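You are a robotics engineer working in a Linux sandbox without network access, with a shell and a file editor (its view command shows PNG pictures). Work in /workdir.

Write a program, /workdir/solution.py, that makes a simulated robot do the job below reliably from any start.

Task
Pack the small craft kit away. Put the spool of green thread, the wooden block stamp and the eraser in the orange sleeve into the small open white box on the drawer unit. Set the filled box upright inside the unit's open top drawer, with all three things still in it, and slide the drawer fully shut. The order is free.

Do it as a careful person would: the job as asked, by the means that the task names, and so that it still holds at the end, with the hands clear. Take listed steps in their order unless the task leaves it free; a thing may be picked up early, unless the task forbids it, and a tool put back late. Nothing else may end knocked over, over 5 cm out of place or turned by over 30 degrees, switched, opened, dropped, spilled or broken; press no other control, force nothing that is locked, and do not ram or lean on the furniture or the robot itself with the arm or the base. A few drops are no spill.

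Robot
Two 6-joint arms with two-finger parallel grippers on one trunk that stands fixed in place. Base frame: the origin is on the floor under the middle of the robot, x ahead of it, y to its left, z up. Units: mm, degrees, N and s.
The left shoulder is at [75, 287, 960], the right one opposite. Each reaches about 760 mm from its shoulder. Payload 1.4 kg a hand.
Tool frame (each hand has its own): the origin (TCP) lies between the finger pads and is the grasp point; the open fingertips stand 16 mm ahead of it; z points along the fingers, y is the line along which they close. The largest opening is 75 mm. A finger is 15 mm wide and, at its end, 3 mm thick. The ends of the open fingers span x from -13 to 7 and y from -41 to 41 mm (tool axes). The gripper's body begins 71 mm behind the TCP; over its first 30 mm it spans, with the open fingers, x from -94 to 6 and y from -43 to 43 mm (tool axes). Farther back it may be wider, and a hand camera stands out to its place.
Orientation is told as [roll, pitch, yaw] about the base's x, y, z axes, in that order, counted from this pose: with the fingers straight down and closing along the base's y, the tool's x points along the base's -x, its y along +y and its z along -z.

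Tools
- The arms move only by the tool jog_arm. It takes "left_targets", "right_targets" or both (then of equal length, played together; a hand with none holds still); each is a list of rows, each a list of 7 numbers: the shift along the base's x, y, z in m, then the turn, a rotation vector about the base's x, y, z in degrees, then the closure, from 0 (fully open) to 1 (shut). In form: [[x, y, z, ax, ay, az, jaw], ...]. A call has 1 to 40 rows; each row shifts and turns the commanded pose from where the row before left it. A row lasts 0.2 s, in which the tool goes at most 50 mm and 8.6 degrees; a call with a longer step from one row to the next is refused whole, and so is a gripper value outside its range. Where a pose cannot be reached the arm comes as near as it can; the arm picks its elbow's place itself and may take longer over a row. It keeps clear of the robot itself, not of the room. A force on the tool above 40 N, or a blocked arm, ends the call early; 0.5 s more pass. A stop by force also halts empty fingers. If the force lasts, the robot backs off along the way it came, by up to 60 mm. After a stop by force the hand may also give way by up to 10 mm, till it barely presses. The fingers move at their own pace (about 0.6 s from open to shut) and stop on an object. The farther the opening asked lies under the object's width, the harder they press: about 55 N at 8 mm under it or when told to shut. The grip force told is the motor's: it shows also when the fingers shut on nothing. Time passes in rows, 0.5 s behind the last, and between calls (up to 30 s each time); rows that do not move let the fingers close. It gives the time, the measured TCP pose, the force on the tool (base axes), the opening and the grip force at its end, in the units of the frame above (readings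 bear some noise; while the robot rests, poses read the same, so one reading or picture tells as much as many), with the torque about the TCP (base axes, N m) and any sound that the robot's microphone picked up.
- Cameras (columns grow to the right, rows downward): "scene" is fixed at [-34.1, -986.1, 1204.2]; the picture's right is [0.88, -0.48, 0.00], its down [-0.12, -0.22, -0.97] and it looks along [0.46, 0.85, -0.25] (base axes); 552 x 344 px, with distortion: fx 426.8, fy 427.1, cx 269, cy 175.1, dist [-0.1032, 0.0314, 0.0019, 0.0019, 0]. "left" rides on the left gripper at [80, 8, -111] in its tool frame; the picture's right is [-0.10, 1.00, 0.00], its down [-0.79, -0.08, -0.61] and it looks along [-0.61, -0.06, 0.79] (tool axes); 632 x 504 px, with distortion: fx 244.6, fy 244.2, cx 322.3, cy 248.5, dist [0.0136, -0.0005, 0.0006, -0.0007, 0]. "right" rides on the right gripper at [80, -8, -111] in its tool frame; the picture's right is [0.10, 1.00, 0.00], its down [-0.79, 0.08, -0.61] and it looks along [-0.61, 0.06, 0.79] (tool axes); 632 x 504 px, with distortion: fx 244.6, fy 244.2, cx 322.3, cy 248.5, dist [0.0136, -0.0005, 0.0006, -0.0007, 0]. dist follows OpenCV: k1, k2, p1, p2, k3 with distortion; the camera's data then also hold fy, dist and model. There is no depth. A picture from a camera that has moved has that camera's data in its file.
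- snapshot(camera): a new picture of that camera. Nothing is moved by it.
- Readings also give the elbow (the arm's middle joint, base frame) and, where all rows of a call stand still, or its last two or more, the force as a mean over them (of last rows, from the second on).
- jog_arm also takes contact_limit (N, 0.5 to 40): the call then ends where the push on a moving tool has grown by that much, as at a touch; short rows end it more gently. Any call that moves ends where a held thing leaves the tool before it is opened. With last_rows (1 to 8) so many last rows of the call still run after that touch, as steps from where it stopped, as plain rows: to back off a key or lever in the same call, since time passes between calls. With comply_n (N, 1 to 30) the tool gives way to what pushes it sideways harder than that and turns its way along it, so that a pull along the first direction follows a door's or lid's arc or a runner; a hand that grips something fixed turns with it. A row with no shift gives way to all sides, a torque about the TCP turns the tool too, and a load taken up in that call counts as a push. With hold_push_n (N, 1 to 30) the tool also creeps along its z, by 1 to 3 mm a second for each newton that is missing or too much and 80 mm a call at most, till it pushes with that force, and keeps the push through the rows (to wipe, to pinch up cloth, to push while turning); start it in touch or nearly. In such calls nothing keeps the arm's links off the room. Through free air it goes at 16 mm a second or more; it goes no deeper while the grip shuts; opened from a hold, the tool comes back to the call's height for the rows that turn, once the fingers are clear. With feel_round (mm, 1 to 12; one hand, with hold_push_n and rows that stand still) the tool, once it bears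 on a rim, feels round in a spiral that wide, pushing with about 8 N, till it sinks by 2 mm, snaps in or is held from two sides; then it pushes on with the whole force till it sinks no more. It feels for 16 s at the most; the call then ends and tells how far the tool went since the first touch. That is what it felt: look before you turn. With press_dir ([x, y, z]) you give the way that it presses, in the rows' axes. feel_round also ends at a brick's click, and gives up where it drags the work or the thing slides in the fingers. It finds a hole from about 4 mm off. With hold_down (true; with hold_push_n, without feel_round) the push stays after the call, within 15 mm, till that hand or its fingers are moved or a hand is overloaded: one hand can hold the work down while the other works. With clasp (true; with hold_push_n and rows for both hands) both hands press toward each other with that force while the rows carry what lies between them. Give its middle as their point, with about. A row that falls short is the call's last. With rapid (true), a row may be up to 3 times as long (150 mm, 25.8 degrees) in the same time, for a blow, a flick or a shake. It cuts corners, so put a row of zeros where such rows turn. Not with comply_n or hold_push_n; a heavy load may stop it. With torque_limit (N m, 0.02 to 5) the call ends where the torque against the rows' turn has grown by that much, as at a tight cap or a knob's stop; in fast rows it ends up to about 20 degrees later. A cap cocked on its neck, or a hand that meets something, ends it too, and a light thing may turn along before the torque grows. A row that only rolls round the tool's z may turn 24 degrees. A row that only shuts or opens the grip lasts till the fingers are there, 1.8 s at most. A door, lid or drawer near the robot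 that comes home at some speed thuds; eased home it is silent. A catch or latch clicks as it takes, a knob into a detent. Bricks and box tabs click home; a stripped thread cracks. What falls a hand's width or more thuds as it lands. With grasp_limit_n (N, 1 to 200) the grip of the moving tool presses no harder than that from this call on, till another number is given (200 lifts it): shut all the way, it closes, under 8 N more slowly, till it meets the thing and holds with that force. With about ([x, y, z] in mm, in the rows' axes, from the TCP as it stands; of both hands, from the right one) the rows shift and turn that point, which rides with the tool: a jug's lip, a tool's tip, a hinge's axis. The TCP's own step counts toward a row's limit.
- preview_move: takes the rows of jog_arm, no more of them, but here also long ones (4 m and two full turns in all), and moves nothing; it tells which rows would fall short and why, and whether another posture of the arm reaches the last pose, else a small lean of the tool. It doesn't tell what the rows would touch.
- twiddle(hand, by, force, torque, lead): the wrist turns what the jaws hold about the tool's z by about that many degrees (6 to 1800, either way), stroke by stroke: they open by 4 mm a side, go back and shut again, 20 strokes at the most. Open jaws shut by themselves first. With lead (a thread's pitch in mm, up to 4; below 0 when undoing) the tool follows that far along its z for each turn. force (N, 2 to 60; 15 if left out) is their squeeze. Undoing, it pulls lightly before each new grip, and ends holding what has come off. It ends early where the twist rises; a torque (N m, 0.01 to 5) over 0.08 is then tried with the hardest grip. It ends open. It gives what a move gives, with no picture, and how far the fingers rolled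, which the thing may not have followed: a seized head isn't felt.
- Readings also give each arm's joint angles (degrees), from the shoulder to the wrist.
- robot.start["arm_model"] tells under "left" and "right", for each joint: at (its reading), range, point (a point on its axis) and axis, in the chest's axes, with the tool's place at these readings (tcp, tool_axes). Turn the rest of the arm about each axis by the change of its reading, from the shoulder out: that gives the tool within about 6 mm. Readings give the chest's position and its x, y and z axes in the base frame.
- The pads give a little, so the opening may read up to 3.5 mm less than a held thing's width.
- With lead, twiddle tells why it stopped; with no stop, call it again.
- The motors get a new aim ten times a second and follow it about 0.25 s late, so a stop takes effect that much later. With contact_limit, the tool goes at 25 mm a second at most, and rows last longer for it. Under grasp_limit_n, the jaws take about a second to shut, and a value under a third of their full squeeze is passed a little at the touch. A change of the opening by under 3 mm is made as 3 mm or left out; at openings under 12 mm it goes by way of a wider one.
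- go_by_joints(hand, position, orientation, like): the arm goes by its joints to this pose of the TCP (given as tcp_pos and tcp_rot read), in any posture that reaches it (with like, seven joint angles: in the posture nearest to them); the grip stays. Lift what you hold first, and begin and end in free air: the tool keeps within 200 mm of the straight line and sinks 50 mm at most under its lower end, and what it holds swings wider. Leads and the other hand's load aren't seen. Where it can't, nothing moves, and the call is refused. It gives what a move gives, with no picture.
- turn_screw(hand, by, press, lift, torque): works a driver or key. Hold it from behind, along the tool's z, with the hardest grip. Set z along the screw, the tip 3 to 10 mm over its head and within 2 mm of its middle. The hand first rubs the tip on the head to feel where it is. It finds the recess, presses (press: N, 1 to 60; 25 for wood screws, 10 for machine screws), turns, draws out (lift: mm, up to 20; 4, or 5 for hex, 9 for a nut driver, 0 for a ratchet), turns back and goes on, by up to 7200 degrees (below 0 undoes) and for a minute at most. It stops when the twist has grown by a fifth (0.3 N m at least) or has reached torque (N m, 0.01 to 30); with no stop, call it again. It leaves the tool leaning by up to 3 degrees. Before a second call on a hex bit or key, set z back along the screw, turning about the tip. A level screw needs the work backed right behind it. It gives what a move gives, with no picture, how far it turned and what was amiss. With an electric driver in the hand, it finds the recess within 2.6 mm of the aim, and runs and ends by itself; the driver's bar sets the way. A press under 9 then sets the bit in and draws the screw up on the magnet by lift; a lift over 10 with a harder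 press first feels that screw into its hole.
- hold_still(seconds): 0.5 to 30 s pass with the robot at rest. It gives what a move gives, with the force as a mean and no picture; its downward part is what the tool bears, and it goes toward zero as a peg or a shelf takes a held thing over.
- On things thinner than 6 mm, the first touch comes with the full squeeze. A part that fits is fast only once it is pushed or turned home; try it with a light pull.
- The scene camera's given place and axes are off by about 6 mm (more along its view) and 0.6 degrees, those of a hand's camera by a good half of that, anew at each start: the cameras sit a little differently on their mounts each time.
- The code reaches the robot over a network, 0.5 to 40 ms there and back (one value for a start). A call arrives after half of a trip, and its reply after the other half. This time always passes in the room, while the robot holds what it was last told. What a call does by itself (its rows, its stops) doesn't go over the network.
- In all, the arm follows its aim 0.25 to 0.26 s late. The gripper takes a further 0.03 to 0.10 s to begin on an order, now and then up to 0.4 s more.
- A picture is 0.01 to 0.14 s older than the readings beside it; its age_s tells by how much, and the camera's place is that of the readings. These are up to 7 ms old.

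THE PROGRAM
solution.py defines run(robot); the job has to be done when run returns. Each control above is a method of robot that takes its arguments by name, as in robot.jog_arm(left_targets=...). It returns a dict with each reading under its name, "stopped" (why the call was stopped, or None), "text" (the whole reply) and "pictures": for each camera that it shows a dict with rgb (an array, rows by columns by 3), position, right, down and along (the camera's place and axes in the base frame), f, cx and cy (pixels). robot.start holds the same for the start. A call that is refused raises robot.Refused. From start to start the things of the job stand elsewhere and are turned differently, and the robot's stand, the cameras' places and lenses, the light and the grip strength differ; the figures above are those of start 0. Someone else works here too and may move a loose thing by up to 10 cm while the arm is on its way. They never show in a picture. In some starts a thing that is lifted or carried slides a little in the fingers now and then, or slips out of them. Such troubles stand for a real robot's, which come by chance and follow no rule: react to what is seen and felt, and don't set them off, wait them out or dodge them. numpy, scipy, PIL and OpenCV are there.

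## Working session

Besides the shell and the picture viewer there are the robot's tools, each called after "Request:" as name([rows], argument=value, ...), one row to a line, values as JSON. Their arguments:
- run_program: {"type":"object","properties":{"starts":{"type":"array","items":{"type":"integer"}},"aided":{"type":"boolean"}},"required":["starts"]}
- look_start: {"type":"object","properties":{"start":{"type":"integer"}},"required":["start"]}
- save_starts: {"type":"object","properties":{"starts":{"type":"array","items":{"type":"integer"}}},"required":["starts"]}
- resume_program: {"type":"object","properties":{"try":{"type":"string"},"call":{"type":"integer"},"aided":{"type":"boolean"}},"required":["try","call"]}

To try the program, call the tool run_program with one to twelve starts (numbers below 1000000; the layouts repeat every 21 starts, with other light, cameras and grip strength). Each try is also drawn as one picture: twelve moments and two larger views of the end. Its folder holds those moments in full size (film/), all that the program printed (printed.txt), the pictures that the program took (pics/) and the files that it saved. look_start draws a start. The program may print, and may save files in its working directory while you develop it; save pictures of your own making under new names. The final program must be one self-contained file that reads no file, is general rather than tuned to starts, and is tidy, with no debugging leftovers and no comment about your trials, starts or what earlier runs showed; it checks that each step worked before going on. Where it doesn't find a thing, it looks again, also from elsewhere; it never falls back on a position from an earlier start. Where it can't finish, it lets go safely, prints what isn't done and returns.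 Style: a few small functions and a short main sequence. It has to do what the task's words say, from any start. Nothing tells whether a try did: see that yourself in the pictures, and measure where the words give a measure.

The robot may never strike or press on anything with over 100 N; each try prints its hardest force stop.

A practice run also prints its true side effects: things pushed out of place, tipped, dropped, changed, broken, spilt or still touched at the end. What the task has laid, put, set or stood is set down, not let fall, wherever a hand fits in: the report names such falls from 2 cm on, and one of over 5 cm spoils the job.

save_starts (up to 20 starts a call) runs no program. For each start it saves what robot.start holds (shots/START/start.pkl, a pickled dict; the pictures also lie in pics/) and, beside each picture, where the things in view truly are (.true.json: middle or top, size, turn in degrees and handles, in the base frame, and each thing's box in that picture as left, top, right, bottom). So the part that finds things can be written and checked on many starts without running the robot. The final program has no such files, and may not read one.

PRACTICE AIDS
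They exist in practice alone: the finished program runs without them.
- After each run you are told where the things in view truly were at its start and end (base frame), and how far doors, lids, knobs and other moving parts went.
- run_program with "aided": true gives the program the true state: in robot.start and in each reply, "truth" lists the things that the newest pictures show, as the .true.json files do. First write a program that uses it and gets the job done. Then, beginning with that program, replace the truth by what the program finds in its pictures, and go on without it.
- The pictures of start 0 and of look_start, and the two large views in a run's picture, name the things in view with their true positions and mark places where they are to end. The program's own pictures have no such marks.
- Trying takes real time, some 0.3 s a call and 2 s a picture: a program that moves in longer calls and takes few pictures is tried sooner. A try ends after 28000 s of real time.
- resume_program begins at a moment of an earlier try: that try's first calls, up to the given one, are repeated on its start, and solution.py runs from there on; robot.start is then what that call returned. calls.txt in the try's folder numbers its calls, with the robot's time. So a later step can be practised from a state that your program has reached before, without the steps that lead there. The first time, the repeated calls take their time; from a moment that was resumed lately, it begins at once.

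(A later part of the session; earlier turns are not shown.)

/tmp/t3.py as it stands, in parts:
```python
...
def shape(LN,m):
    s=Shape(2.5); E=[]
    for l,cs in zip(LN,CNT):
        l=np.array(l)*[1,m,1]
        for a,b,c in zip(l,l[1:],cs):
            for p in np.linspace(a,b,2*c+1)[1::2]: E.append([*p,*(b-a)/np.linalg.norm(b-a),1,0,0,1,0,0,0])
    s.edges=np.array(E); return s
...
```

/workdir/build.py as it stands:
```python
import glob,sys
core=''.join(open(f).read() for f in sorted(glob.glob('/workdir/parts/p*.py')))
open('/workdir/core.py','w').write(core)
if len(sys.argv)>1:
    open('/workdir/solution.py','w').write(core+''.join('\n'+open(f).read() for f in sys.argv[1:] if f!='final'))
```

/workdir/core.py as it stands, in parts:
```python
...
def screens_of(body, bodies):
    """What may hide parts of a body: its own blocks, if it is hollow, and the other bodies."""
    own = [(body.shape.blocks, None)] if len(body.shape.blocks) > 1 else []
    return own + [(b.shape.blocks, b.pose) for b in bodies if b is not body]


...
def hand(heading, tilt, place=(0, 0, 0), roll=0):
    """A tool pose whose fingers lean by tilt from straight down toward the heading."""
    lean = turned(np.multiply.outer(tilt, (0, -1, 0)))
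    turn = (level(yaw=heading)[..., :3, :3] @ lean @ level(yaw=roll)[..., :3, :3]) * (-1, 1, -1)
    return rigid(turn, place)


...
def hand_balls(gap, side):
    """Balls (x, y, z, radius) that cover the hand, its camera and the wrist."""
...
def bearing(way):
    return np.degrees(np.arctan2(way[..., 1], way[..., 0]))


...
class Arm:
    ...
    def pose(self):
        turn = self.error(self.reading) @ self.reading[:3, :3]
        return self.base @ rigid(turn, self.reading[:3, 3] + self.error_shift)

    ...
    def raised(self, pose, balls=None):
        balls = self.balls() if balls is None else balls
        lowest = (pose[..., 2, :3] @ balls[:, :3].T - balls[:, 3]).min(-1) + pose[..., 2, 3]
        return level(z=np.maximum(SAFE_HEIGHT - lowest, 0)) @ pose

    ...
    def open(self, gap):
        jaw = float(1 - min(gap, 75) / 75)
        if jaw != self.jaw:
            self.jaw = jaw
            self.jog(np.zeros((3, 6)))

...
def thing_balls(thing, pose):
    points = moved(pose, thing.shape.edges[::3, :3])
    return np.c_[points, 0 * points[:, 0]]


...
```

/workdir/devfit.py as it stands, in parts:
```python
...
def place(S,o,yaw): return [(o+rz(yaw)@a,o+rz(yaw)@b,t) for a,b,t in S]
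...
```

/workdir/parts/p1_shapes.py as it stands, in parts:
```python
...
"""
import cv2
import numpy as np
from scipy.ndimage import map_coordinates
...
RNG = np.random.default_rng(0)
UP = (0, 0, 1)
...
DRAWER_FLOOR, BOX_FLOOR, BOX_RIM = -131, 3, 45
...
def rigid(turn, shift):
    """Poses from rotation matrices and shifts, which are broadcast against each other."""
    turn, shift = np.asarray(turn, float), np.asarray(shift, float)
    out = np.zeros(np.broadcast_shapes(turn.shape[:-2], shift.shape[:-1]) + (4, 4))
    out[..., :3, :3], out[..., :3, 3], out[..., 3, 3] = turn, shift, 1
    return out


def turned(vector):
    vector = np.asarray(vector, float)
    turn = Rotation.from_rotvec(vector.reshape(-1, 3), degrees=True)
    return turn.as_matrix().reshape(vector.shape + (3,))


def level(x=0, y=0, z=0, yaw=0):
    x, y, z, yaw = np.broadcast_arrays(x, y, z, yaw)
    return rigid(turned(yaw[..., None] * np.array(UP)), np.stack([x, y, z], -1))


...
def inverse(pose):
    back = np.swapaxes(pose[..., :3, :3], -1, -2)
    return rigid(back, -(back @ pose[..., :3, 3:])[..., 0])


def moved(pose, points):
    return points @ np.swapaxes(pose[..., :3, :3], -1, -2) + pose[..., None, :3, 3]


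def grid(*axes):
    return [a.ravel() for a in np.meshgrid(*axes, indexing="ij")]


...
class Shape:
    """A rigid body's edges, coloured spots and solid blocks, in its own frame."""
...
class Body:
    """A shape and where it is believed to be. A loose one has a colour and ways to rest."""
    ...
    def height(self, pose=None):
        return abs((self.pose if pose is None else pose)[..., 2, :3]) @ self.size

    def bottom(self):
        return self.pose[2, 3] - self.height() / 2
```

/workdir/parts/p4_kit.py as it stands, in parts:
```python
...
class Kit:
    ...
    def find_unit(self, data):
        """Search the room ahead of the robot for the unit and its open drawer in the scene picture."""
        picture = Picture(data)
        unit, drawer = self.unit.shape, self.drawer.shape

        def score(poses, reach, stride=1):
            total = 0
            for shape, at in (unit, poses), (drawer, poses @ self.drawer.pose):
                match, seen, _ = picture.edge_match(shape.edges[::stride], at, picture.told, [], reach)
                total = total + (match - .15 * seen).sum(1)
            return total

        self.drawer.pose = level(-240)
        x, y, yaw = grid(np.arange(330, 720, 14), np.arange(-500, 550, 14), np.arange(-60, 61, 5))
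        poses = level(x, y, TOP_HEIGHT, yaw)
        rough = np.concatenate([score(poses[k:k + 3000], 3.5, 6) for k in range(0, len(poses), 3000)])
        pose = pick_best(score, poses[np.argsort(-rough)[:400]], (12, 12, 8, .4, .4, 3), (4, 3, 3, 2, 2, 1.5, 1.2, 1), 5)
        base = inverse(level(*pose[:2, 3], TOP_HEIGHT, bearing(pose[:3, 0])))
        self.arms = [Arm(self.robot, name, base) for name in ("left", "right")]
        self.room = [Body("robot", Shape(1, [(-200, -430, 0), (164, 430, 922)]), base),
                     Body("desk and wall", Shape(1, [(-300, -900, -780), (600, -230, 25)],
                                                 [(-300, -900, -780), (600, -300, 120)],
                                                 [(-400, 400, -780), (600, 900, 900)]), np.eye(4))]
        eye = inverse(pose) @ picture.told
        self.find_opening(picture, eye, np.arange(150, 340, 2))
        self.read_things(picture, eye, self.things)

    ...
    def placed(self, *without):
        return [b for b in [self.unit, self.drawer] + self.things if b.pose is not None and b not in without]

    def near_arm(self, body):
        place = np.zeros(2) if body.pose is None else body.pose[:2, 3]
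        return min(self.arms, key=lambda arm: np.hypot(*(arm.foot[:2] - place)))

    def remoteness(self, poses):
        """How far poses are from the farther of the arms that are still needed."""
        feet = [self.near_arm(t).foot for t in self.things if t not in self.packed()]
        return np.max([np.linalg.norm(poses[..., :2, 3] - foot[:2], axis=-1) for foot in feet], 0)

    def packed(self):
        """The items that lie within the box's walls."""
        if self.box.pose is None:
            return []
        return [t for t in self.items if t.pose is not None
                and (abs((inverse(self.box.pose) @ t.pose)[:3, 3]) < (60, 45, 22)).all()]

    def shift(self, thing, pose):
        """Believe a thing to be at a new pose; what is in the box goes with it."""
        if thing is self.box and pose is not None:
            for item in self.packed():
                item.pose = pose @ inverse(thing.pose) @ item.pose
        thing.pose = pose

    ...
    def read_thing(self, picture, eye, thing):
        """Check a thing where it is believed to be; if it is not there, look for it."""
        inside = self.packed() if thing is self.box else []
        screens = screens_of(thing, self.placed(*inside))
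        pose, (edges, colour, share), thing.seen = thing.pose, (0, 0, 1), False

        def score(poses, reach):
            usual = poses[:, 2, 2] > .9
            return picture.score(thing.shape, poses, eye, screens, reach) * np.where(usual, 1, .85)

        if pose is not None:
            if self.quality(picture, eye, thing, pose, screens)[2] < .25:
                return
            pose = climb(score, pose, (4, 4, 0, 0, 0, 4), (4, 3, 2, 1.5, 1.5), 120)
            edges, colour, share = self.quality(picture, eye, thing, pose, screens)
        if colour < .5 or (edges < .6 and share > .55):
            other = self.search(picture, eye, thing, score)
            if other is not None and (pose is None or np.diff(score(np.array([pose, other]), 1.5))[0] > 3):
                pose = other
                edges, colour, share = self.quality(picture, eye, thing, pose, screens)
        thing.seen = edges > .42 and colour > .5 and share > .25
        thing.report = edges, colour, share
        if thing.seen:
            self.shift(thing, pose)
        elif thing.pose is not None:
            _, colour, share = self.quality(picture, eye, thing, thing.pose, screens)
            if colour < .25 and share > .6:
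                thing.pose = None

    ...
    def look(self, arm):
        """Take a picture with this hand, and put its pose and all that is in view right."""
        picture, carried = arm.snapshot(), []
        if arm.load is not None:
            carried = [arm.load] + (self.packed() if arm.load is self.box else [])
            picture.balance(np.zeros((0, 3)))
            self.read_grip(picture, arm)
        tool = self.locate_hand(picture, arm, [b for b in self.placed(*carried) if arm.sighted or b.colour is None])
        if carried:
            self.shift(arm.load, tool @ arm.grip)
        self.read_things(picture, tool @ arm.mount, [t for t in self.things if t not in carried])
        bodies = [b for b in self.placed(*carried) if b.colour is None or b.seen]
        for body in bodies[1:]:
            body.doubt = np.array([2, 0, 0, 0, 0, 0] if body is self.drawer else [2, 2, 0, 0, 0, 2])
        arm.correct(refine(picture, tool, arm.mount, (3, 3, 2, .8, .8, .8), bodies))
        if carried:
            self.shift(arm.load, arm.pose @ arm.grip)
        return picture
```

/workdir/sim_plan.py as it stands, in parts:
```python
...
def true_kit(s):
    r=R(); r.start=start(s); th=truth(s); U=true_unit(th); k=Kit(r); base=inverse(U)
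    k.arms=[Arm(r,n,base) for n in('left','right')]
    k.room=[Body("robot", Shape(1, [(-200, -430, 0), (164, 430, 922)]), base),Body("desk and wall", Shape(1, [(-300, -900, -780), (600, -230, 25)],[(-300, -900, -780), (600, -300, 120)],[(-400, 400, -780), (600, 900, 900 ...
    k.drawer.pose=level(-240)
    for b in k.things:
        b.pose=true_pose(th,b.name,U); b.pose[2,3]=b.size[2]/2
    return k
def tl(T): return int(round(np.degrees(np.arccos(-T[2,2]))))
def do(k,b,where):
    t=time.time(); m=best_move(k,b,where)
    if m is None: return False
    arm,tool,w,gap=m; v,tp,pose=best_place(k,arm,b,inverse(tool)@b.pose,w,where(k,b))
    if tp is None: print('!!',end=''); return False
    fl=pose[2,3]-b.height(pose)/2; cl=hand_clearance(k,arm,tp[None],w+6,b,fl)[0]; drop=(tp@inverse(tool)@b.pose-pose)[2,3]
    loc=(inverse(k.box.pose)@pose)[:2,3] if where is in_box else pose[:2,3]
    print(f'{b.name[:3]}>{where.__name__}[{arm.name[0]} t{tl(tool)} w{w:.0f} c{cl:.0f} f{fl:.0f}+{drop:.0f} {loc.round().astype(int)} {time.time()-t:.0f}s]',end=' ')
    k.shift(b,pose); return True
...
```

```bash
cd /workdir; cat > parts/p5_plan.py <<'E'

# ---------------------------------------------------------------- planning

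PINCH = np.array([-2, 0, 6])         # the middle of the pads, in the tool's frame
TIPS = np.array([(5, 0, 16), (-5, 0, 16), (7, 0, 13)])
ROOMY = 9                            # more clearance than this gains nothing
Grasp = namedtuple("Grasp", "value arm tool grip width gap")
Move = namedtuple("Move", "value clear grasp tool place")


def clearance(poses, balls, bodies, floor=-np.inf, sunk=ROOMY):
    """How far balls carried at these poses stay from the bodies. The floor counts as sunk."""
    out = np.full(len(poses), 50.)
    for body in bodies:
        local = np.float32(inverse(body.pose) @ poses)
        points = local[:, :3, :3] @ np.float32(balls[:, :3].T) + local[:, :3, 3:]
        for low, high in body.shape.blocks:
            if body.pose[2, 2] > .99 and body.pose[2, 3] + high[2] < floor + 2:
                low, high = low - (0, 0, sunk), high - (0, 0, sunk)
            away = abs(points - np.float32((low + high) / 2)[:, None]) - np.float32((high - low) / 2)[:, None]
            out = np.minimum(out, (away.max(1) - np.float32(balls[:, 3])).min(1))
    return out


def padded(arm, gap):
    """The hand's balls, with more margin round the parts that are far from the fingertips."""
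    balls = hand_balls(gap, arm.side)
    balls[:, 3] += 6 * (balls[:, 3] > 0)
    return balls


def reach_value(arm, poses):
    """Minus infinity where the arm cannot go to a pose and above it; else more for an easier pose."""
    slack = arm.slack(poses)
    keep = slack > 0
    slack[keep] = np.minimum(slack[keep], arm.slack(arm.raised(poses[keep], hand_balls(30, arm.side)[::3])) + 16)
    return np.where(slack > 0, .2 * np.minimum(slack, 15), -np.inf)


def holds(kit, thing):
    """Ways to pinch a thing: the middle of its upper edge, the closing direction, width and length."""
    top = thing.pose[:3, 3] + (0, 0, thing.height() / 2)
    axes = np.argsort(abs(thing.pose[2, :3]))[:2]
    if thing is kit.spool and 2 not in axes:
        return [(top, angle, 28, 0) for angle in range(0, 180, 12)]
    ways = [(thing.pose[:3, k], thing.size[k], thing.size[other]) for k, other in zip(axes, axes[::-1])]
    if thing is kit.box:
        return [(top + s * way * (width / 2 - 1.5), bearing(way), 3, length) for way, width, length in ways for s in (1, -1)]
    return [(top, bearing(way), width, length) for way, width, length in ways]


def grasp_clearance(kit, arm, thing, tools, gap, ignore=()):
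    balls = padded(arm, gap)
    clear = clearance(tools, balls, kit.placed(thing, *ignore) + kit.room, thing.bottom())
    return np.minimum(clear, clearance(tools, balls, [thing])) if thing is kit.box else clear


def grasps(kit, arm, thing, ignore=()):
    """A varied choice of good grasps. Fingers that close askew turn the thing square to them."""
    found = {}
    for top, closing, width, length in holds(kit, thing):
        span = max(length / 2 - 15, 0)
        skews = (0, 14, -14, 28, -28)[:1 if not length or width > 45 else 3 if thing is kit.box else 5]
        heading, tilt, offset, depth, skew = grid(closing + np.array([90, -90]), np.arange(-20, 66, 5),
                                                  np.linspace(-span, span, 2 * int(span / 12 + .5) + 1), (15, 10), skews)
        pinch = top + level(yaw=heading)[:, :3, 0] * offset[:, None] - np.outer(depth, UP)
        tools = hand(heading + skew, tilt)
        tools[:, :3, 3] = pinch - tools[:, :3, :3] @ PINCH
        tools[:, 2, 3] += np.maximum(thing.bottom() + .5 - moved(tools, TIPS)[..., 2].min(1), 0)
        value = reach_value(arm, tools) - .07 * abs(offset) - .03 * abs(tilt - 25) + .3 * depth \
            - .16 * abs(skew) - .25 * max(width - 40, 0)
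        keep = np.flatnonzero(np.isfinite(value))
        keep = keep[np.argsort(-value[keep])[:500]]
        for play in (28, 16):
            gaps = np.minimum(width + play + .8 * abs(skew), 75)
            for gap in np.unique(gaps[keep]):
                part = keep[gaps[keep] == gap]
                for k, clear in zip(part, grasp_clearance(kit, arm, thing, tools[part], gap, ignore)):
                    key = (round((heading[k] + skew[k]) % 360 / 24), tilt[k] // 10, np.sign(offset[k]), *np.round(top))
                    worth = value[k] + min(clear, ROOMY) + .06 * play - 18
                    if clear > 3 and (key not in found or worth > found[key].value):
                        square = level(*pinch[k], skew[k]) @ level(*-pinch[k]) @ thing.pose
                        found[key] = Grasp(worth, arm, tools[k], inverse(tools[k]) @ square, width, gap)
    return sorted(found.values(), key=lambda grasp: -grasp.value)[:24]


def resting(thing):
    """The thing's present way of resting, as a pose over the origin with its length along x."""
    up = np.argmax(abs(thing.pose[2, :3]))
    axis = thing.pose[:3, up] * np.sign(thing.pose[2, up])
    turn = turned(np.degrees(np.cross(axis, UP))) @ thing.pose[:3, :3]
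    length = max(turn.T * thing.size[:, None], key=lambda way: np.hypot(*way[:2]))
    return level(z=thing.size[up] / 2, yaw=-bearing(length)) @ rigid(turn, (0, 0, 0))


def spots(kit, thing, frame, xs, ys, turns, margin):
    """Poses of a thing on a grid of a level frame that keep a margin from all else, and how much more."""
    x, y, yaw = grid(xs, ys, turns)
    poses = frame @ level(x, y, 0, yaw) @ resting(thing)
    clear = clearance(poses, thing_balls(thing, np.eye(4)), kit.placed(*kit.with_contents(thing)), frame[2, 3], 100)
    return poses[clear > margin], clear[clear > margin] - margin


def in_box(kit, thing):
    """Places in the box, with their merits: on its floor, or else squarely on top of a flat item."""
    floor = kit.box.pose @ level(z=BOX_FLOOR - BOX_RIM / 2)
    poses, clear = spots(kit, thing, floor, np.arange(-42, 43, 6), np.arange(-24, 25, 6), np.arange(0, 360, 15), 4)
    places = [(poses, np.minimum(clear - 4, 0) + .03 * abs((inverse(floor) @ poses)[:, 0, 3]))]
    for below in kit.packed():
        top = below.bottom() + below.height()
        if below not in (thing, kit.spool) and top + thing.height() < kit.box.bottom() + BOX_RIM + 1:
            on = level(*below.pose[:2, 3], top, bearing(below.pose[:3, 0]))
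            poses, clear = spots(kit, thing, on, (-4, 0, 4), (0,), np.arange(0, 360, 10), 4)
            places.append((poses, np.minimum(clear - 4, 0) - 1 - 3 * abs((inverse(on) @ poses)[:, 1, 0])))
    return [np.concatenate(part) for part in zip(*places)]


def in_drawer(kit, thing):
    xs, ys = np.arange(80, -kit.drawer.pose[0, 3] - 50, 12), np.arange(-90, 91, 15)
    poses, clear = spots(kit, thing, kit.drawer.pose @ level(z=DRAWER_FLOOR), xs, ys, np.arange(0, 360, 15), 12)
    return poses, .4 * np.minimum(clear - 20, 0)


def nearer(kit, thing):
    """Free places on the top, the better the nearer to the arms and the less in the way of other grasps."""
    edge = thing.size.max() / 2 + 8
    poses, clear = spots(kit, thing, np.eye(4), np.arange(edge, 230, 20), np.arange(edge - 195, 195 - edge, 20),
                         np.arange(0, 360, 30), 12)
    arms = [kit.near_arm(t) for t in ([kit.box] if thing is not kit.box else kit.loose() or [thing])]
    ways = np.array([poses[:, :2, 3] - arm.foot[:2] for arm in arms])
    askew = abs(np.sin(np.radians(bearing(ways) - bearing(poses[:, :2, 0])))).mean(0) * (thing is not kit.spool)
    merit = .2 * np.minimum(clear - 25, 0) - .08 * np.maximum(np.linalg.norm(ways, axis=2).max(0) - 520, 0) - 4 * askew
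    for item in kit.loose() if thing is kit.box else ():
        choice = [g for arm in kit.arms for g in grasps(kit, arm, item, [thing])[:12]]
        if choice:
            merit += np.max([np.where(room_beside(thing, poses, g.tool, padded(g.arm, g.gap)) > 8, g.value, -25)
                             for g in choice], 0)
    return poses, merit


def room_beside(thing, poses, tool, balls):
    """The clearance between balls at a tool's pose and a thing, at each of its poses."""
    solid = Body(thing.name, Shape(1, [-thing.size / 2, thing.size / 2]), np.eye(4))
    return clearance(inverse(poses) @ tool, balls[balls[:, :3] @ tool[2, :3] + tool[2, 3] - balls[:, 3] < 65], [solid])


def placings(kit, thing, grasp, poses, merit, most=200):
    """The moves that set a thing down at these places when it is held by this grasp."""
    tools = poses @ inverse(grasp.grip)
    merit = merit + reach_value(grasp.arm, tools) + grasp.value - ROOMY - 3
    keep = np.argsort(-merit - RNG.uniform(0, 6, len(merit)))[:min(most, np.isfinite(merit).sum())]
    floors, moves = np.round(poses[keep, 2, 3] - thing.height(poses[keep]) / 2), []
    others, balls = kit.placed(*kit.with_contents(thing)) + kit.room, padded(grasp.arm, grasp.width + 6)
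    for floor in np.unique(floors):
        part = keep[floors == floor]
        for short in (0, 8) if floor == round(kit.box.bottom() + BOX_FLOOR) else (0,):
            lifted = level(z=short) @ tools[part]
            moves += [Move(merit[k] + min(clear, ROOMY) - .5 * short, clear, grasp, tool, poses[k])
                      for k, tool, clear in zip(part, lifted, clearance(lifted, balls, others, floor)) if clear > 2]
    return moves


def all_moves(kit, thing, where):
    """The ways to take a thing to one of the places, the best first and one for each place."""
    choice, best = [g for arm in kit.arms for g in grasps(kit, arm, thing)], {}
    places = where(kit, thing) if choice else None
    for move in (m for grasp in choice for m in placings(kit, thing, grasp, *places)):
        key = (*np.round(move.place[:3, 3]), round(bearing(move.tool[:3, 1]) / 20))
        if key not in best or move.value > best[key].value:
            best[key] = move
    return sorted(best.values(), key=lambda move: -move.value)


def next_packing(kit, moves):
    """Of all items' moves into the box, the one that also leaves the best moves for the others."""
    best, best_value = (None, None), -np.inf
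    for item in [item for item in moves if moves[item]]:
        firsts = moves[item][:400]
        poses, value = np.array([m.place for m in firsts]), np.array([m.value for m in firsts])
        for other in [other for other in moves if other is not item]:
            stacked = -3 if (item, other) == (kit.stamp, kit.eraser) else -6 if other is kit.eraser and kit.stamp not in kit.packed() else -25
            after = np.full(len(poses), min(stacked + moves[other][0].grasp.value, -1) if moves[other] else -25.)
            for later in moves[other][:60] + moves[other][60::max(len(moves[other]) // 90, 1)]:
                balls = np.r_[padded(later.grasp.arm, later.grasp.width + 6), thing_balls(other, later.grasp.grip)]
                clear = room_beside(item, poses, later.tool, balls)
                after = np.maximum(after, np.where(clear > 3, later.value + np.minimum(clear - min(later.clear, ROOMY), 0), -25))
            value += after
        if value.max() > best_value:
            best, best_value = (item, firsts[value.argmax()]), value.max()
    return *best, best_value


def view_of(kit, arm, point, distance, steep=20):
    """A tool pose from which the hand's camera sees a point well; None if the arm has none."""
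    turn, tilt, far = grid(np.arange(-45, 46, 15), np.arange(-5, 56, 5), distance * np.array([.85, 1, 1.15]))
    poses = hand(bearing(point - arm.foot) + turn, tilt)
    sights = (80, 0, -111) + far[:, None] * np.array([-.2, 0, .98])
    poses[:, :3, 3] = point - (poses[:, :3, :3] @ sights[..., None])[..., 0]
    poses = arm.raised(poses)
    value = reach_value(arm, poses) - .15 * abs(tilt - steep) - .05 * abs(turn) - .02 * abs(far - distance)
    value[clearance(poses, padded(arm, 75), kit.placed() + kit.room) < 10] = -np.inf
    return poses[value.argmax()] if np.isfinite(value.max()) else None


def best_push(kit):
    """An arm, a pose of its shut fingers at the drawer's front, and how far it can push from there."""
    front, best, best_value = kit.drawer.pose[0, 3], None, -np.inf
    heading, tilt, roll, y = grid(np.arange(-90, 91, 10), np.arange(-20, 66, 7), (0, 45, -45, 90, -90), np.arange(-140, 141, 35))
    poses = hand(heading, tilt, roll=roll)
    poses[:, :3, 3] = np.c_[0 * y + front, y, 0 * y - 40] - poses[:, :3, :3] @ (0, 0, 16)
    poses[:, 0, 3] -= moved(poses, TIPS)[..., 0].max(1) - front + 2
    for arm in kit.arms:
        balls, start = hand_balls(0, arm.side), level(-9) @ poses
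        value = reach_value(arm, start) - .01 * abs(y) - .01 * np.hypot(*arm.foot[:2]) - .01 * abs(roll) + 4 * poses[:, 0, 2]
        keep, upper = np.flatnonzero(np.isfinite(value)), balls[balls[:, 2] < 0]
        keep = keep[clearance(start[keep], balls, [kit.unit, kit.drawer] + kit.room) > 6]
        keep = keep[clearance(poses[keep], upper, [kit.drawer]) > 2]
        for way in np.linspace(0, -front, 7)[1:]:
            ends = level(way) @ poses[keep]
            clear = clearance(ends, upper, [kit.unit] + kit.room)
            good = (clear > 4) & (arm.slack(level(15) @ ends) > 0)
            keep, worth = keep[good], (way + 100 * (way == -front) + value[keep] + .5 * np.minimum(clear, 12))[good]
            if len(keep) and worth.max() > best_value:
                best, best_value = (arm, poses[keep[worth.argmax()]], way), worth.max()
    return best

E
python - <<'E'
p='/workdir/parts/p4_kit.py'; s=open(p).read()
a=s.index("    def remoteness(self"); b=s.index("    def packed(self):")
s=s[:a]+'''    def loose(self):
        return [item for item in self.items if item not in self.packed()]

    def with_contents(self, thing):
        return [thing] + (self.packed() if thing is self.box else [])

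'''+s[b:]
s=s.replace("[(-300, -900, -780), (600, -230, 25)]","[(-300, -900, -780), (600, -215, -15)]").replace("(600, -300, 120)","(600, -275, 120)")
s=s.replace("""        inside = self.packed() if thing is self.box else []
        screens = screens_of(thing, self.placed(*inside))""","""        screens = screens_of(thing, self.placed(*self.with_contents(thing)))""")
s=s.replace("carried = [arm.load] + (self.packed() if arm.load is self.box else [])","carried = self.with_contents(arm.load)")
open(p,'w').write(s)
p='/workdir/parts/p1_shapes.py'; s=open(p).read()
s=s.replace('import cv2\n','from collections import namedtuple\n\nimport cv2\n')
open(p,'w').write(s)
p='/workdir/sim_plan.py'; s=open(p).read()
s=s.replace("(600, -230, 25)","(600, -215, -15)").replace("(600, -300, 120)","(600, -275, 120)")
a=s.index("def do(k")
s=s[:a]+'''def do(k,b,m,tag):
    g=m.grasp; pose=m.place; fl=pose[2,3]-b.height(pose)/2; drop=(m.tool@g.grip-pose)[2,3]
    loc=(inverse(k.box.pose)@pose)[:2,3] if tag=='box' else pose[:2,3]
    print(f'{b.name[:3]}>{tag}[{g.arm.name[0]} t{tl(g.tool)} w{g.width:.0f} g{g.value:.0f} v{m.value:.0f} c{m.clear:.0f} f{fl:.0f}+{abs(drop):.0f} {loc[0]:.0f},{loc[1]:.0f}]',end=' ')
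    k.shift(b,pose); return True
def near(k,b):
    ms=all_moves(k,b,nearer)
    return ms and np.linalg.norm((ms[0].place-b.pose)[:3])>25 and do(k,b,ms[0],'near')
if __name__=='__main__':
  for s in [int(a) for a in sys.argv[1:]] or range(21):
    k=true_kit(s); print(s,end=' '); t=time.time(); done=set()
    while k.loose():
        moves={i:all_moves(k,i,in_box) for i in k.loose()}
        item,m,v=next_packing(k,moves); print(f'({v:.0f})',end='')
        if v<-6*len(moves)-2:
            if k.box not in done:
                done.add(k.box)
                if near(k,k.box): continue
            bad=[i for i in moves if i not in done and (not moves[i] or moves[i][0].value<-8)]
            if any(done.add(i) or near(k,i) for i in bad): continue
        if item is None: print('FAIL',[i.name for i in k.loose()],end=' '); break
        do(k,item,m,'box')
    ms=all_moves(k,k.box,in_drawer)
    if not ms and near(k,k.box): ms=all_moves(k,k.box,in_drawer)
    if ms: do(k,k.box,ms[0],'drawer')
    else: print('FAIL box',end=' ')
    for i in range(3):
        p=best_push(k)
        if p is None: print('NOPUSH',end=''); break
        print(f'push[{p[0].name[0]} t{tl(p[1])} h{bearing(p[1][:3,2]-p[1][:3,0]):.0f} {p[1][1,3]:.0f} {p[2]:.0f}]',end=' '); k.drawer.pose=level(p[2])@k.drawer.pose
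        if k.drawer.pose[0,3]>-1: break
    print(f'{time.time()-t:.0f}s',flush=True)
'''
open(p,'w').write(s)
E
export OMP_NUM_THREADS=1 OPENBLAS_NUM_THREADS=1; python build.py; (python sim_plan.py 0 1 2 3 4 5 6 7 8 9 10 > /tmp/a.txt 2>&1 & sleep 1; python sim_plan.py 11 12 13 14 15 16 17 18 19 20 > /tmp/b.txt 2>&1; wait); cat /tmp/a.txt /tmp/b.txt
```

```text
0 (-64)box>near[l t60 w3 g-8 v-23 c11 f0+0 73,78] (-13)spo>box[r t55 w28 g-1 v-5 c4 f3+0 -36,-18] (-10)sta>box[l t35 w32 g-1 v-2 c8 f3+0 18,0] (-2)era>box[l t55 w22 g-1 v-2 c10 f30+0 18,0] box>drawer[l t35 w3 g-0 v-0 c25 f-131+0 -88,-45] push[r t22 h54 -2 200] push[r t64 h0 0 40] 6s
1 (-40)box>near[l t55 w3 g-2 v-17 c28 f0+0 73,-2] (-16)spo>box[r t60 w28 g-1 v-0 c9 f3+0 24,12] (-19)sta>near[l t65 w32 g-7 v-12 c10 f0+0 35,120] (-18)sta>box[l t40 w32 g-1 v-13 c5 f3+8 -6,-18] (-3)era>box[l t50 w22 g-2 v-3 c10 f30+0 -2,-19] box>drawer[l t40 w3 g-1 v-1 c9 f-131+0 -112,-45] push[l t36 h-30 5 200] push[l t64 h0 0 40] 5s
2 (2)era>box[l t25 w22 g0 v1 c9 f3+0 -24,-0] (-1)spo>box[l t55 w28 g-1 v0 c10 f3+0 30,-12] (-1)sta>box[l t30 w32 g0 v-1 c9 f15+0 -24,-0] box>drawer[l t25 w3 g-2 v-2 c14 f-131+0 -124,0] push[l t64 h-30 -105 240] 5s
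3 (-41)sta>near[r t50 w32 g-4 v-6 c10 f-0+0 35,-160] (-30)sta>box[r t40 w32 g-0 v0 c9 f3+0 -12,6] (-27)era>box[l t50 w22 g-1 v-2 c10 f30+0 -12,6] (-inf)FAIL ['spool'] box>drawer[l t40 w3 g-0 v-0 c12 f-131+0 -112,-45] push[l t22 h-54 2 200] push[l t64 h0 0 40] 4s
4 (-42)box>near[r t50 w3 g-1 v-22 c27 f0+0 73,-2] (-34)era>near[l t50 w22 g-4 v-17 c10 f-0+0 39,124] (-19)sta>box[r t45 w32 g-7 v-9 c6 f3+0 18,0] (-5)spo>box[r t55 w28 g-1 v-3 c6 f3+0 -36,-12] (-2)era>box[r t55 w22 g-1 v-2 c10 f30+0 22,0] box>drawer[r t40 w3 g-1 v-1 c22 f-131+0 -88,45] push[r t36 h-30 5 200] push[r t64 h0 0 40] 6s
5 (-5)sta>box[l t40 w32 g-1 v-3 c6 f3+0 -24,0] (-1)era>box[l t40 w22 g-0 v-2 c10 f30+0 -24,0] (1)spo>box[l t30 w28 g0 v1 c9 f3+0 30,0] box>drawer[l t35 w3 g-1 v-1 c26 f-131+0 -136,-60] push[l t64 h-30 -105 240] 5s
6 (-9)era>box[l t5 w62 g-6 v-6 c9 f3+0 0,24] (-5)spo>box[l t50 w28 g-1 v0 c10 f3+0 -24,-24] (-5)sta>box[l t30 w54 g-4 v-5 c9 f15+0 -4,24] box>drawer[l t25 w3 g-1 v-1 c10 f-131+0 -112,-15] push[l t64 h-30 -105 240] 5s
7 (-53)box>near[r t60 w3 g-3 v-23 c28 f0+0 73,38] (-56)sta>near[r t65 w32 g-2 v-20 c10 f0+0 35,-100] (-56)era>near[l t45 w22 g-0 v-11 c10 f0+0 39,144] (-56)spo>box[r t60 w28 g-2 v-6 c9 f3+8 -18,6] (-inf)FAIL ['stamp', 'eraser'] box>drawer[r t55 w3 g-4 v-4 c18 f-131+0 -136,45] push[r t57 h80 -10 240] 6s
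8 (-9)sta>box[r t40 w32 g-0 v-2 c6 f3+0 18,0] (-3)spo>box[r t55 w28 g-1 v-2 c7 f3+0 -36,-12] (-1)era>box[r t45 w22 g-0 v-1 c10 f30+0 22,0] box>drawer[r t40 w3 g-0 v-0 c16 f-131+0 -112,45] NOPUSH5s
9 (-59)box>near[r t55 w3 g-4 v-17 c18 f0+0 73,18] (-5)spo>box[r t40 w28 g-0 v1 c9 f3+0 -36,0] (-6)sta>box[r t25 w32 g-2 v-1 c9 f3+0 24,0] (-2)era>box[r t55 w22 g-1 v-2 c10 f30+0 20,0] box>drawer[r t30 w3 g0 v0 c27 f-131+0 -88,60] push[r t22 h54 -2 200] push[r t64 h0 0 40] 8s
10 (2)spo>box[l t55 w28 g-1 v0 c10 f3+0 -30,-12] (-2)sta>box[l t25 w32 g0 v1 c9 f3+0 24,0] (-1)era>box[l t25 w22 g0 v-1 c9 f30+0 24,0] box>drawer[l t25 w3 g0 v0 c10 f-131+0 -100,0] push[l t64 h-30 -105 240] 6s
11 (-31)box>near[r t35 w3 g-0 v-12 c27 f0+0 73,-2] (-31)sta>box[r t30 w32 g0 v-1 c8 f3+0 18,0] (-27)era>box[l t50 w22 g-1 v-2 c10 f30+0 18,0] (-inf)FAIL ['spool'] box>drawer[r t30 w3 g0 v0 c14 f-131+0 -124,45] push[r t22 h54 -2 200] push[r t64 h0 0 40] 4s
12 (-inf)sta>near[r t60 w32 g-1 v-11 c10 f0+0 35,0] (-inf)era>near[r t50 w22 g-3 v-12 c10 f0+0 39,124] (-inf)FAIL ['stamp', 'eraser', 'spool'] FAIL box push[r t36 h-30 5 200] push[r t64 h0 0 40] 3s
13 (-36)box>near[r t40 w3 g-0 v-24 c27 f0+0 73,18] (-31)era>near[l t50 w62 g-6 v-17 c10 f0+0 39,144] (-10)era>box[r t40 w22 g-1 v-3 c6 f3+0 30,-6] (-9)spo>box[r t60 w28 g-5 v-4 c9 f3+0 -30,-18] (-5)sta>box[r t40 w32 g-0 v-5 c6 f15+0 29,-2] box>drawer[r t30 w3 g-2 v-2 c12 f-131+0 -124,15] push[r t22 h54 -2 200] push[r t64 h0 0 40] 6s
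14 (2)spo>box[l t45 w28 g-0 v1 c9 f3+0 36,6] (-2)sta>box[l t25 w32 g0 v1 c9 f3+0 -24,0] (-1)era>box[l t25 w22 g0 v-1 c9 f30+0 -20,-0] box>drawer[l t25 w3 g0 v0 c26 f-131+0 -136,-60] push[l t43 h-56 -105 240] 5s
15 (3)spo>box[l t30 w28 g0 v1 c11 f3+0 36,-6] (-2)sta>box[l t25 w32 g0 v1 c9 f3+0 -24,0] (-1)era>box[l t25 w22 g0 v-1 c9 f30+0 -20,0] box>drawer[l t25 w3 g0 v0 c10 f-131+0 -100,-15] push[l t36 h-60 -140 240] 5s
16 (-58)box>near[r t50 w3 g-2 v-34 c23 f0+0 173,-62] (-inf)sta>near[r t40 w54 g-4 v-6 c10 f0+0 35,-160] (-35)era>near[l t50 w62 g-6 v-12 c10 f0+0 39,-96] (-36)sta>box[r t50 w32 g-3 v-11 c3 f3+0 24,-0] (-3)era>box[r t50 w22 g-1 v-3 c10 f30+0 24,-0] box>drawer[r t55 w3 g-2 v-2 c17 f-131+0 -88,60] push[l t22 h-54 2 200] push[l t64 h0 0 40] 3s
17 (-32)box>near[l t30 w3 g0 v-38 c27 f0+0 73,-2] (-31)sta>box[r t25 w32 g-5 v-5 c8 f3+0 24,0] (-25)spo>box[r t55 w28 g-1 v-0 c9 f3+0 -36,-6] (-inf)FAIL ['eraser'] box>drawer[r t25 w3 g0 v0 c18 f-131+0 -136,15] NOPUSH5s
18 (-17)sta>box[l t50 w32 g-4 v-9 c4 f3+0 18,0] (-7)era>box[l t50 w22 g-1 v-3 c10 f30+0 18,0] (-7)spo>box[r t45 w28 g-1 v-7 c5 f3+0 -30,-12] box>drawer[l t45 w3 g-2 v-2 c14 f-131+0 -124,-45] NOPUSH6s
19 (-1)spo>box[l t40 w28 g-0 v0 c9 f3+0 30,12] (-5)sta>box[l t30 w32 g0 v-2 c7 f3+0 -18,-0] (-1)era>box[l t30 w22 g0 v-1 c10 f30+0 -17,-4] box>drawer[l t35 w3 g-1 v-1 c13 f-131+0 -112,-45] push[l t64 h-30 -105 240] 6s
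20 (-53)box>near[r t55 w3 g-1 v-12 c14 f0+0 73,-2] (-0)spo>box[r t55 w28 g-1 v-2 c7 f3+0 36,6] (-2)sta>box[r t25 w32 g0 v1 c9 f3+0 -24,-0] (-1)era>box[l t40 w22 g-0 v-1 c10 f30+0 -20,-0] box>drawer[r t25 w3 g0 v0 c26 f-131+0 -136,60] NOPUSH8s
```

```bash
cd /workdir && ls && wc -l parts/*.py && cat build.py dv.py && cat parts/p1_shapes.py
```

```text
build.py
core.py
dev.py
devfit.py
dv.py
kin.py
lib0.py
parts
pics
runs
shots
sim_plan.py
solution.py
start0
tools_mont.py
tools_sum.py
viz
  198 parts/p1_shapes.py
  189 parts/p2_vision.py
  229 parts/p3_arm.py
  207 parts/p4_kit.py
  226 parts/p5_plan.py
 1049 total
import glob,sys
core=''.join(open(f).read() for f in sorted(glob.glob('/workdir/parts/p*.py')))
open('/workdir/core.py','w').write(core)
if len(sys.argv)>1:
    open('/workdir/solution.py','w').write(core+''.join('\n'+open(f).read() for f in sys.argv[1:] if f!='final'))
import os; os.system('python /workdir/build.py')
import time,pickle,json,glob
import dev
from dev import start,truth,mont
from core import *
import lib0
np.set_printoptions(precision=2,suppress=True,linewidth=170)
NAMES={'spool':'thread spool','box':'storage box','stamp':'wood block stamp','eraser':'eraser'}
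def true_unit(th):
    t=th['top craft drawer unit drawer inside']
    return level(t['top'][0],t['top'][1],780,t['yaw']+90)@level(40)
def true_pose(th,n,U): t=th[NAMES[n]]; return inverse(U)@level(*t['centre'],t['yaw'])
def yaw_of(T): return np.degrees(np.arctan2(T[...,1,0],T[...,0,0]))
def show(pic,eye,bodies,k=1,crop=None,spots=False):
    im=cv2.resize(np.ascontiguousarray(pic.data['rgb'][...,::-1]),None,fx=k,fy=k,interpolation=cv2.INTER_CUBIC)
    for b in bodies:
        if b.pose is None: continue
        for m,col in ((b.shape.edges,(0,0,255)),(b.shape.spots,(255,0,0)))[:1+spots]:
            if not len(m): continue
            P,_,_,seen,_=pic.view(m,b.pose[None],eye,screens_of(b,[o for o in bodies if o.pose is not None]))
            for x,y in zip(*pic.pixels(P[seen])): cv2.circle(im,(int(round((x+.5)*k-.5)),int(round((y+.5)*k-.5))),1,col,-1)
    if crop: im=im[int(crop[1]*k):int(crop[3]*k),int(crop[0]*k):int(crop[2]*k)]
    return im
"""Pack the craft kit: fill the box, set it in the drawer and shut the drawer.

Lengths are in mm, angles in degrees, poses are 4 x 4 matrices. Unless said otherwise they
are in the frame of the drawer unit: origin in the middle of the top's front edge, x into
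the unit, z up. The arm's readings are too rough to grasp by, so each picture of a hand's
camera is matched with the edges of the unit and of the things, which tells where the hand is.
"""
from collections import namedtuple

import cv2
import numpy as np
from scipy.ndimage import map_coordinates
from scipy.optimize import least_squares
from scipy.spatial.transform import Rotation

RNG = np.random.default_rng(0)
UP = (0, 0, 1)
GREEN, ORANGE, WOOD, BLUISH, PALE = range(5)
TOP_HEIGHT = 780                     # of the unit's top above the floor of the room
DRAWER_FLOOR, BOX_FLOOR, BOX_RIM = -131, 3, 45


class Trouble(Exception):
    """A step did not work."""


# ---------------------------------------------------------------- poses and shapes

def rigid(turn, shift):
    """Poses from rotation matrices and shifts, which are broadcast against each other."""
    turn, shift = np.asarray(turn, float), np.asarray(shift, float)
    out = np.zeros(np.broadcast_shapes(turn.shape[:-2], shift.shape[:-1]) + (4, 4))
    out[..., :3, :3], out[..., :3, 3], out[..., 3, 3] = turn, shift, 1
    return out


def turned(vector):
    vector = np.asarray(vector, float)
    turn = Rotation.from_rotvec(vector.reshape(-1, 3), degrees=True)
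    return turn.as_matrix().reshape(vector.shape + (3,))


def level(x=0, y=0, z=0, yaw=0):
    x, y, z, yaw = np.broadcast_arrays(x, y, z, yaw)
    return rigid(turned(yaw[..., None] * np.array(UP)), np.stack([x, y, z], -1))


def nudged(pose, step):
    """The pose shifted by step[:3] and turned about its own origin by step[3:]."""
    step = np.asarray(step, float)
    return rigid(turned(step[..., 3:]) @ pose[..., :3, :3], pose[..., :3, 3] + step[..., :3])


def inverse(pose):
    back = np.swapaxes(pose[..., :3, :3], -1, -2)
    return rigid(back, -(back @ pose[..., :3, 3:])[..., 0])


def moved(pose, points):
    return points @ np.swapaxes(pose[..., :3, :3], -1, -2) + pose[..., None, :3, 3]


def grid(*axes):
    return [a.ravel() for a in np.meshgrid(*axes, indexing="ij")]


def rounded(length, width, radius=0, centre=0):
    """The corners of a rectangle's outline, anticlockwise."""
    corners = []
    for k, (sx, sy) in enumerate([(1, 1), (-1, 1), (-1, -1), (1, -1)]):
        for a in np.radians(90 * k + np.array([11, 34, 56, 79] if radius else [0])):
            corners.append([centre + sx * (length / 2 - radius) + radius * np.cos(a),
                            sy * (width / 2 - radius) + radius * np.sin(a)])
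    return np.array(corners)


class Shape:
    """A rigid body's edges, coloured spots and solid blocks, in its own frame."""

    def __init__(self, step, *blocks):
        self.step, self.blocks = step, np.array(blocks, float).reshape(-1, 2, 3)
        self.edges = np.zeros((0, 13))      # point, direction, two face normals, smooth
        self.spots = np.zeros((0, 7))       # point, normal, colour

    def along(self, a, b):
        count = max(1, round(np.linalg.norm(np.subtract(b, a)) / self.step))
        return np.linspace(a, b, 2 * count + 1)[1::2]

    def line(self, a, b, face=UP, other=None, smooth=False):
        way = np.subtract(b, a) / np.linalg.norm(np.subtract(b, a))
        other = face if other is None else other
        self.edges = np.r_[self.edges, [[*p, *way, *face, *other, smooth] for p in self.along(a, b)]]

    def paint(self, points, face, colour):
        self.spots = np.r_[self.spots, [[*p, *face, colour] for p in points]]

    def prism(self, outline, low, high, colour, ends=(1, 1)):
        """Upright walls round an outline; ends tells whether the lower and upper face are bare."""
        sides = np.roll(outline, -1, 0) - outline
        faces = np.cross(np.c_[sides, 0 * sides[:, 0]], UP) / np.hypot(*sides.T)[:, None]
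        for k, (a, b) in enumerate(zip(outline, outline + sides)):
            self.line([*a, low], [*b, low], faces[k], (0, 0, -ends[0]))
            self.line([*a, high], [*b, high], faces[k], (0, 0, ends[1]))
            self.line([*a, low], [*a, high], faces[k], faces[k - 1], faces[k] @ faces[k - 1] > .7)
            for z in self.along([low], [high])[::2, 0]:
                self.paint(self.along([*a, z], [*b, z])[::2], faces[k], colour)

    def lid(self, outline, z, colour, up=1):
        points = [[*(outline.mean(0) * (1 - k) + c * k), z] for k in (.4, .8)
                  for c in (outline + np.roll(outline, 1, 0)) / 2]
        self.paint(points + [[*(outline.mean(0) * .2 + c * .8), z] for c in outline[::2]], (0, 0, up), colour)


def make_unit():
    unit = Shape(12, [(0, -200, -780), (420, 200, 0)])
    for s in (1, -1):
        unit.line((0, 200.5 * s, 0), (420, 200.5 * s, 0))
        unit.line((0, 181.5 * s, 0), (420, 181.5 * s, 0))
        unit.line((0, 200 * s, 0), (0, 200 * s, -120), (-1, 0, 0), (0, s, 0))
    for x in (-.5, 420):
        unit.line((x, -200, 0), (x, 200, 0))
    unit.line((0, -182, -19), (0, 182, -19), (-1, 0, 0))
    return unit


def make_drawer():
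    """The drawer as it stands when shut: front, handle, walls and floor."""
    drawer = Shape(12, [(0, -180, -140), (19, 180, -22)], [(-45, -70, -90), (0, 70, -72)],
                   [(0, 160, -140), (380, 166, -50)], [(0, -166, -140), (380, -160, -50)],
                   [(0, -166, -140), (380, 166, DRAWER_FLOOR)])
    for s in (1, -1):
        drawer.line((19, 161.5 * s, -50), (330, 161.5 * s, -50))
        drawer.line((19, 161 * s, -130), (330, 161 * s, -130), (0, -s, 0))
        drawer.line((0, 178 * s, -22), (0, 178 * s, -130), (-1, 0, 0), (0, s, 0))
    for x in (0, 15.5):
        drawer.line((x, -178, -22), (x, 178, -22))
    drawer.line((19, -160, -130), (19, 160, -130), (1, 0, 0))
    return drawer


def make_box():
    box = Shape(7, [(62, -50, -22.5), (65, 50, 22.5)], [(-65, -50, -22.5), (-62, 50, 22.5)],
                [(-65, 47, -22.5), (65, 50, 22.5)], [(-65, -50, -22.5), (65, -47, 22.5)],
                [(-65, -50, -22.5), (65, 50, -19.5)])
    box.prism(rounded(128, 98.5, 10), -22.5, 22.5, BLUISH)
    outside = box.edges
    box.prism(rounded(124, 94, 8)[::-1], -19.5, 22.5, BLUISH)
    box.edges = outside
    box.lid(rounded(124, 94, 30), -19.5, BLUISH)
    return box


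def make_eraser():
    eraser = Shape(4, [(-31, -11, -6), (31, 11, 6)])
    for outline, colour in (rounded(38, 22.4, 0, -11.5), ORANGE), (rounded(23, 22, 0, 19), PALE):
        eraser.prism(outline, -6, 5.7, colour)
        eraser.lid(outline, 5.7, colour)
        eraser.lid(outline, -6, colour, -1)
    eraser.spots = eraser.spots[abs(eraser.spots[:, 3]) < .5]
    eraser.edges = eraser.edges[(abs(eraser.edges[:, 0] - 7.5) > .1) | (eraser.edges[:, 6] > -.5)]
    return eraser


def make_stamp():
    stamp = Shape(4, [(-27, -16, -13.5), (27, 16, 13.5)])
    stamp.prism(rounded(53.5, 31.5), -11, 13.5, WOOD)
    stamp.lid(rounded(54, 32), 13.5, WOOD)
    return stamp


def make_spool():
    spool = Shape(4, [(-14, -14, -21.5), (14, 14, 21.5)])
    spool.prism(rounded(25, 25, 12.5), -18.5, 18.5, GREEN, (0, 0))
    spool.edges = spool.edges[spool.edges[:, 5] != 0]
    for s in (1, -1):
        spool.prism(rounded(28, 28, 14), 19.8 * s - 1.4, 19.8 * s + 1.4, WOOD, (s < 0, s > 0))
    spool.spots = spool.spots[spool.spots[:, 6] == GREEN]
    for s in (1, -1):
        spool.lid(rounded(28, 28, 14)[::3], 21.5 * s, WOOD, s)
    return spool


class Body:
    """A shape and where it is believed to be. A loose one has a colour and ways to rest."""

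    def __init__(self, name, shape, pose=None, colour=None, rests=()):
        self.name, self.shape, self.pose, self.colour = name, shape, pose, colour
        self.size = np.ptp(shape.blocks.reshape(-1, 3), axis=0) if len(shape.blocks) else None
        self.rests = [rigid(turned(r), (0, 0, abs(turned(r)[2]) @ self.size / 2)) for r in rests]
        self.doubt = np.zeros(6)            # how far the pose may be off, as a step of nudged
        self.seen = False                   # whether the last picture showed it there

    def height(self, pose=None):
        return abs((self.pose if pose is None else pose)[..., 2, :3]) @ self.size

    def bottom(self):
        return self.pose[2, 3] - self.height() / 2
```

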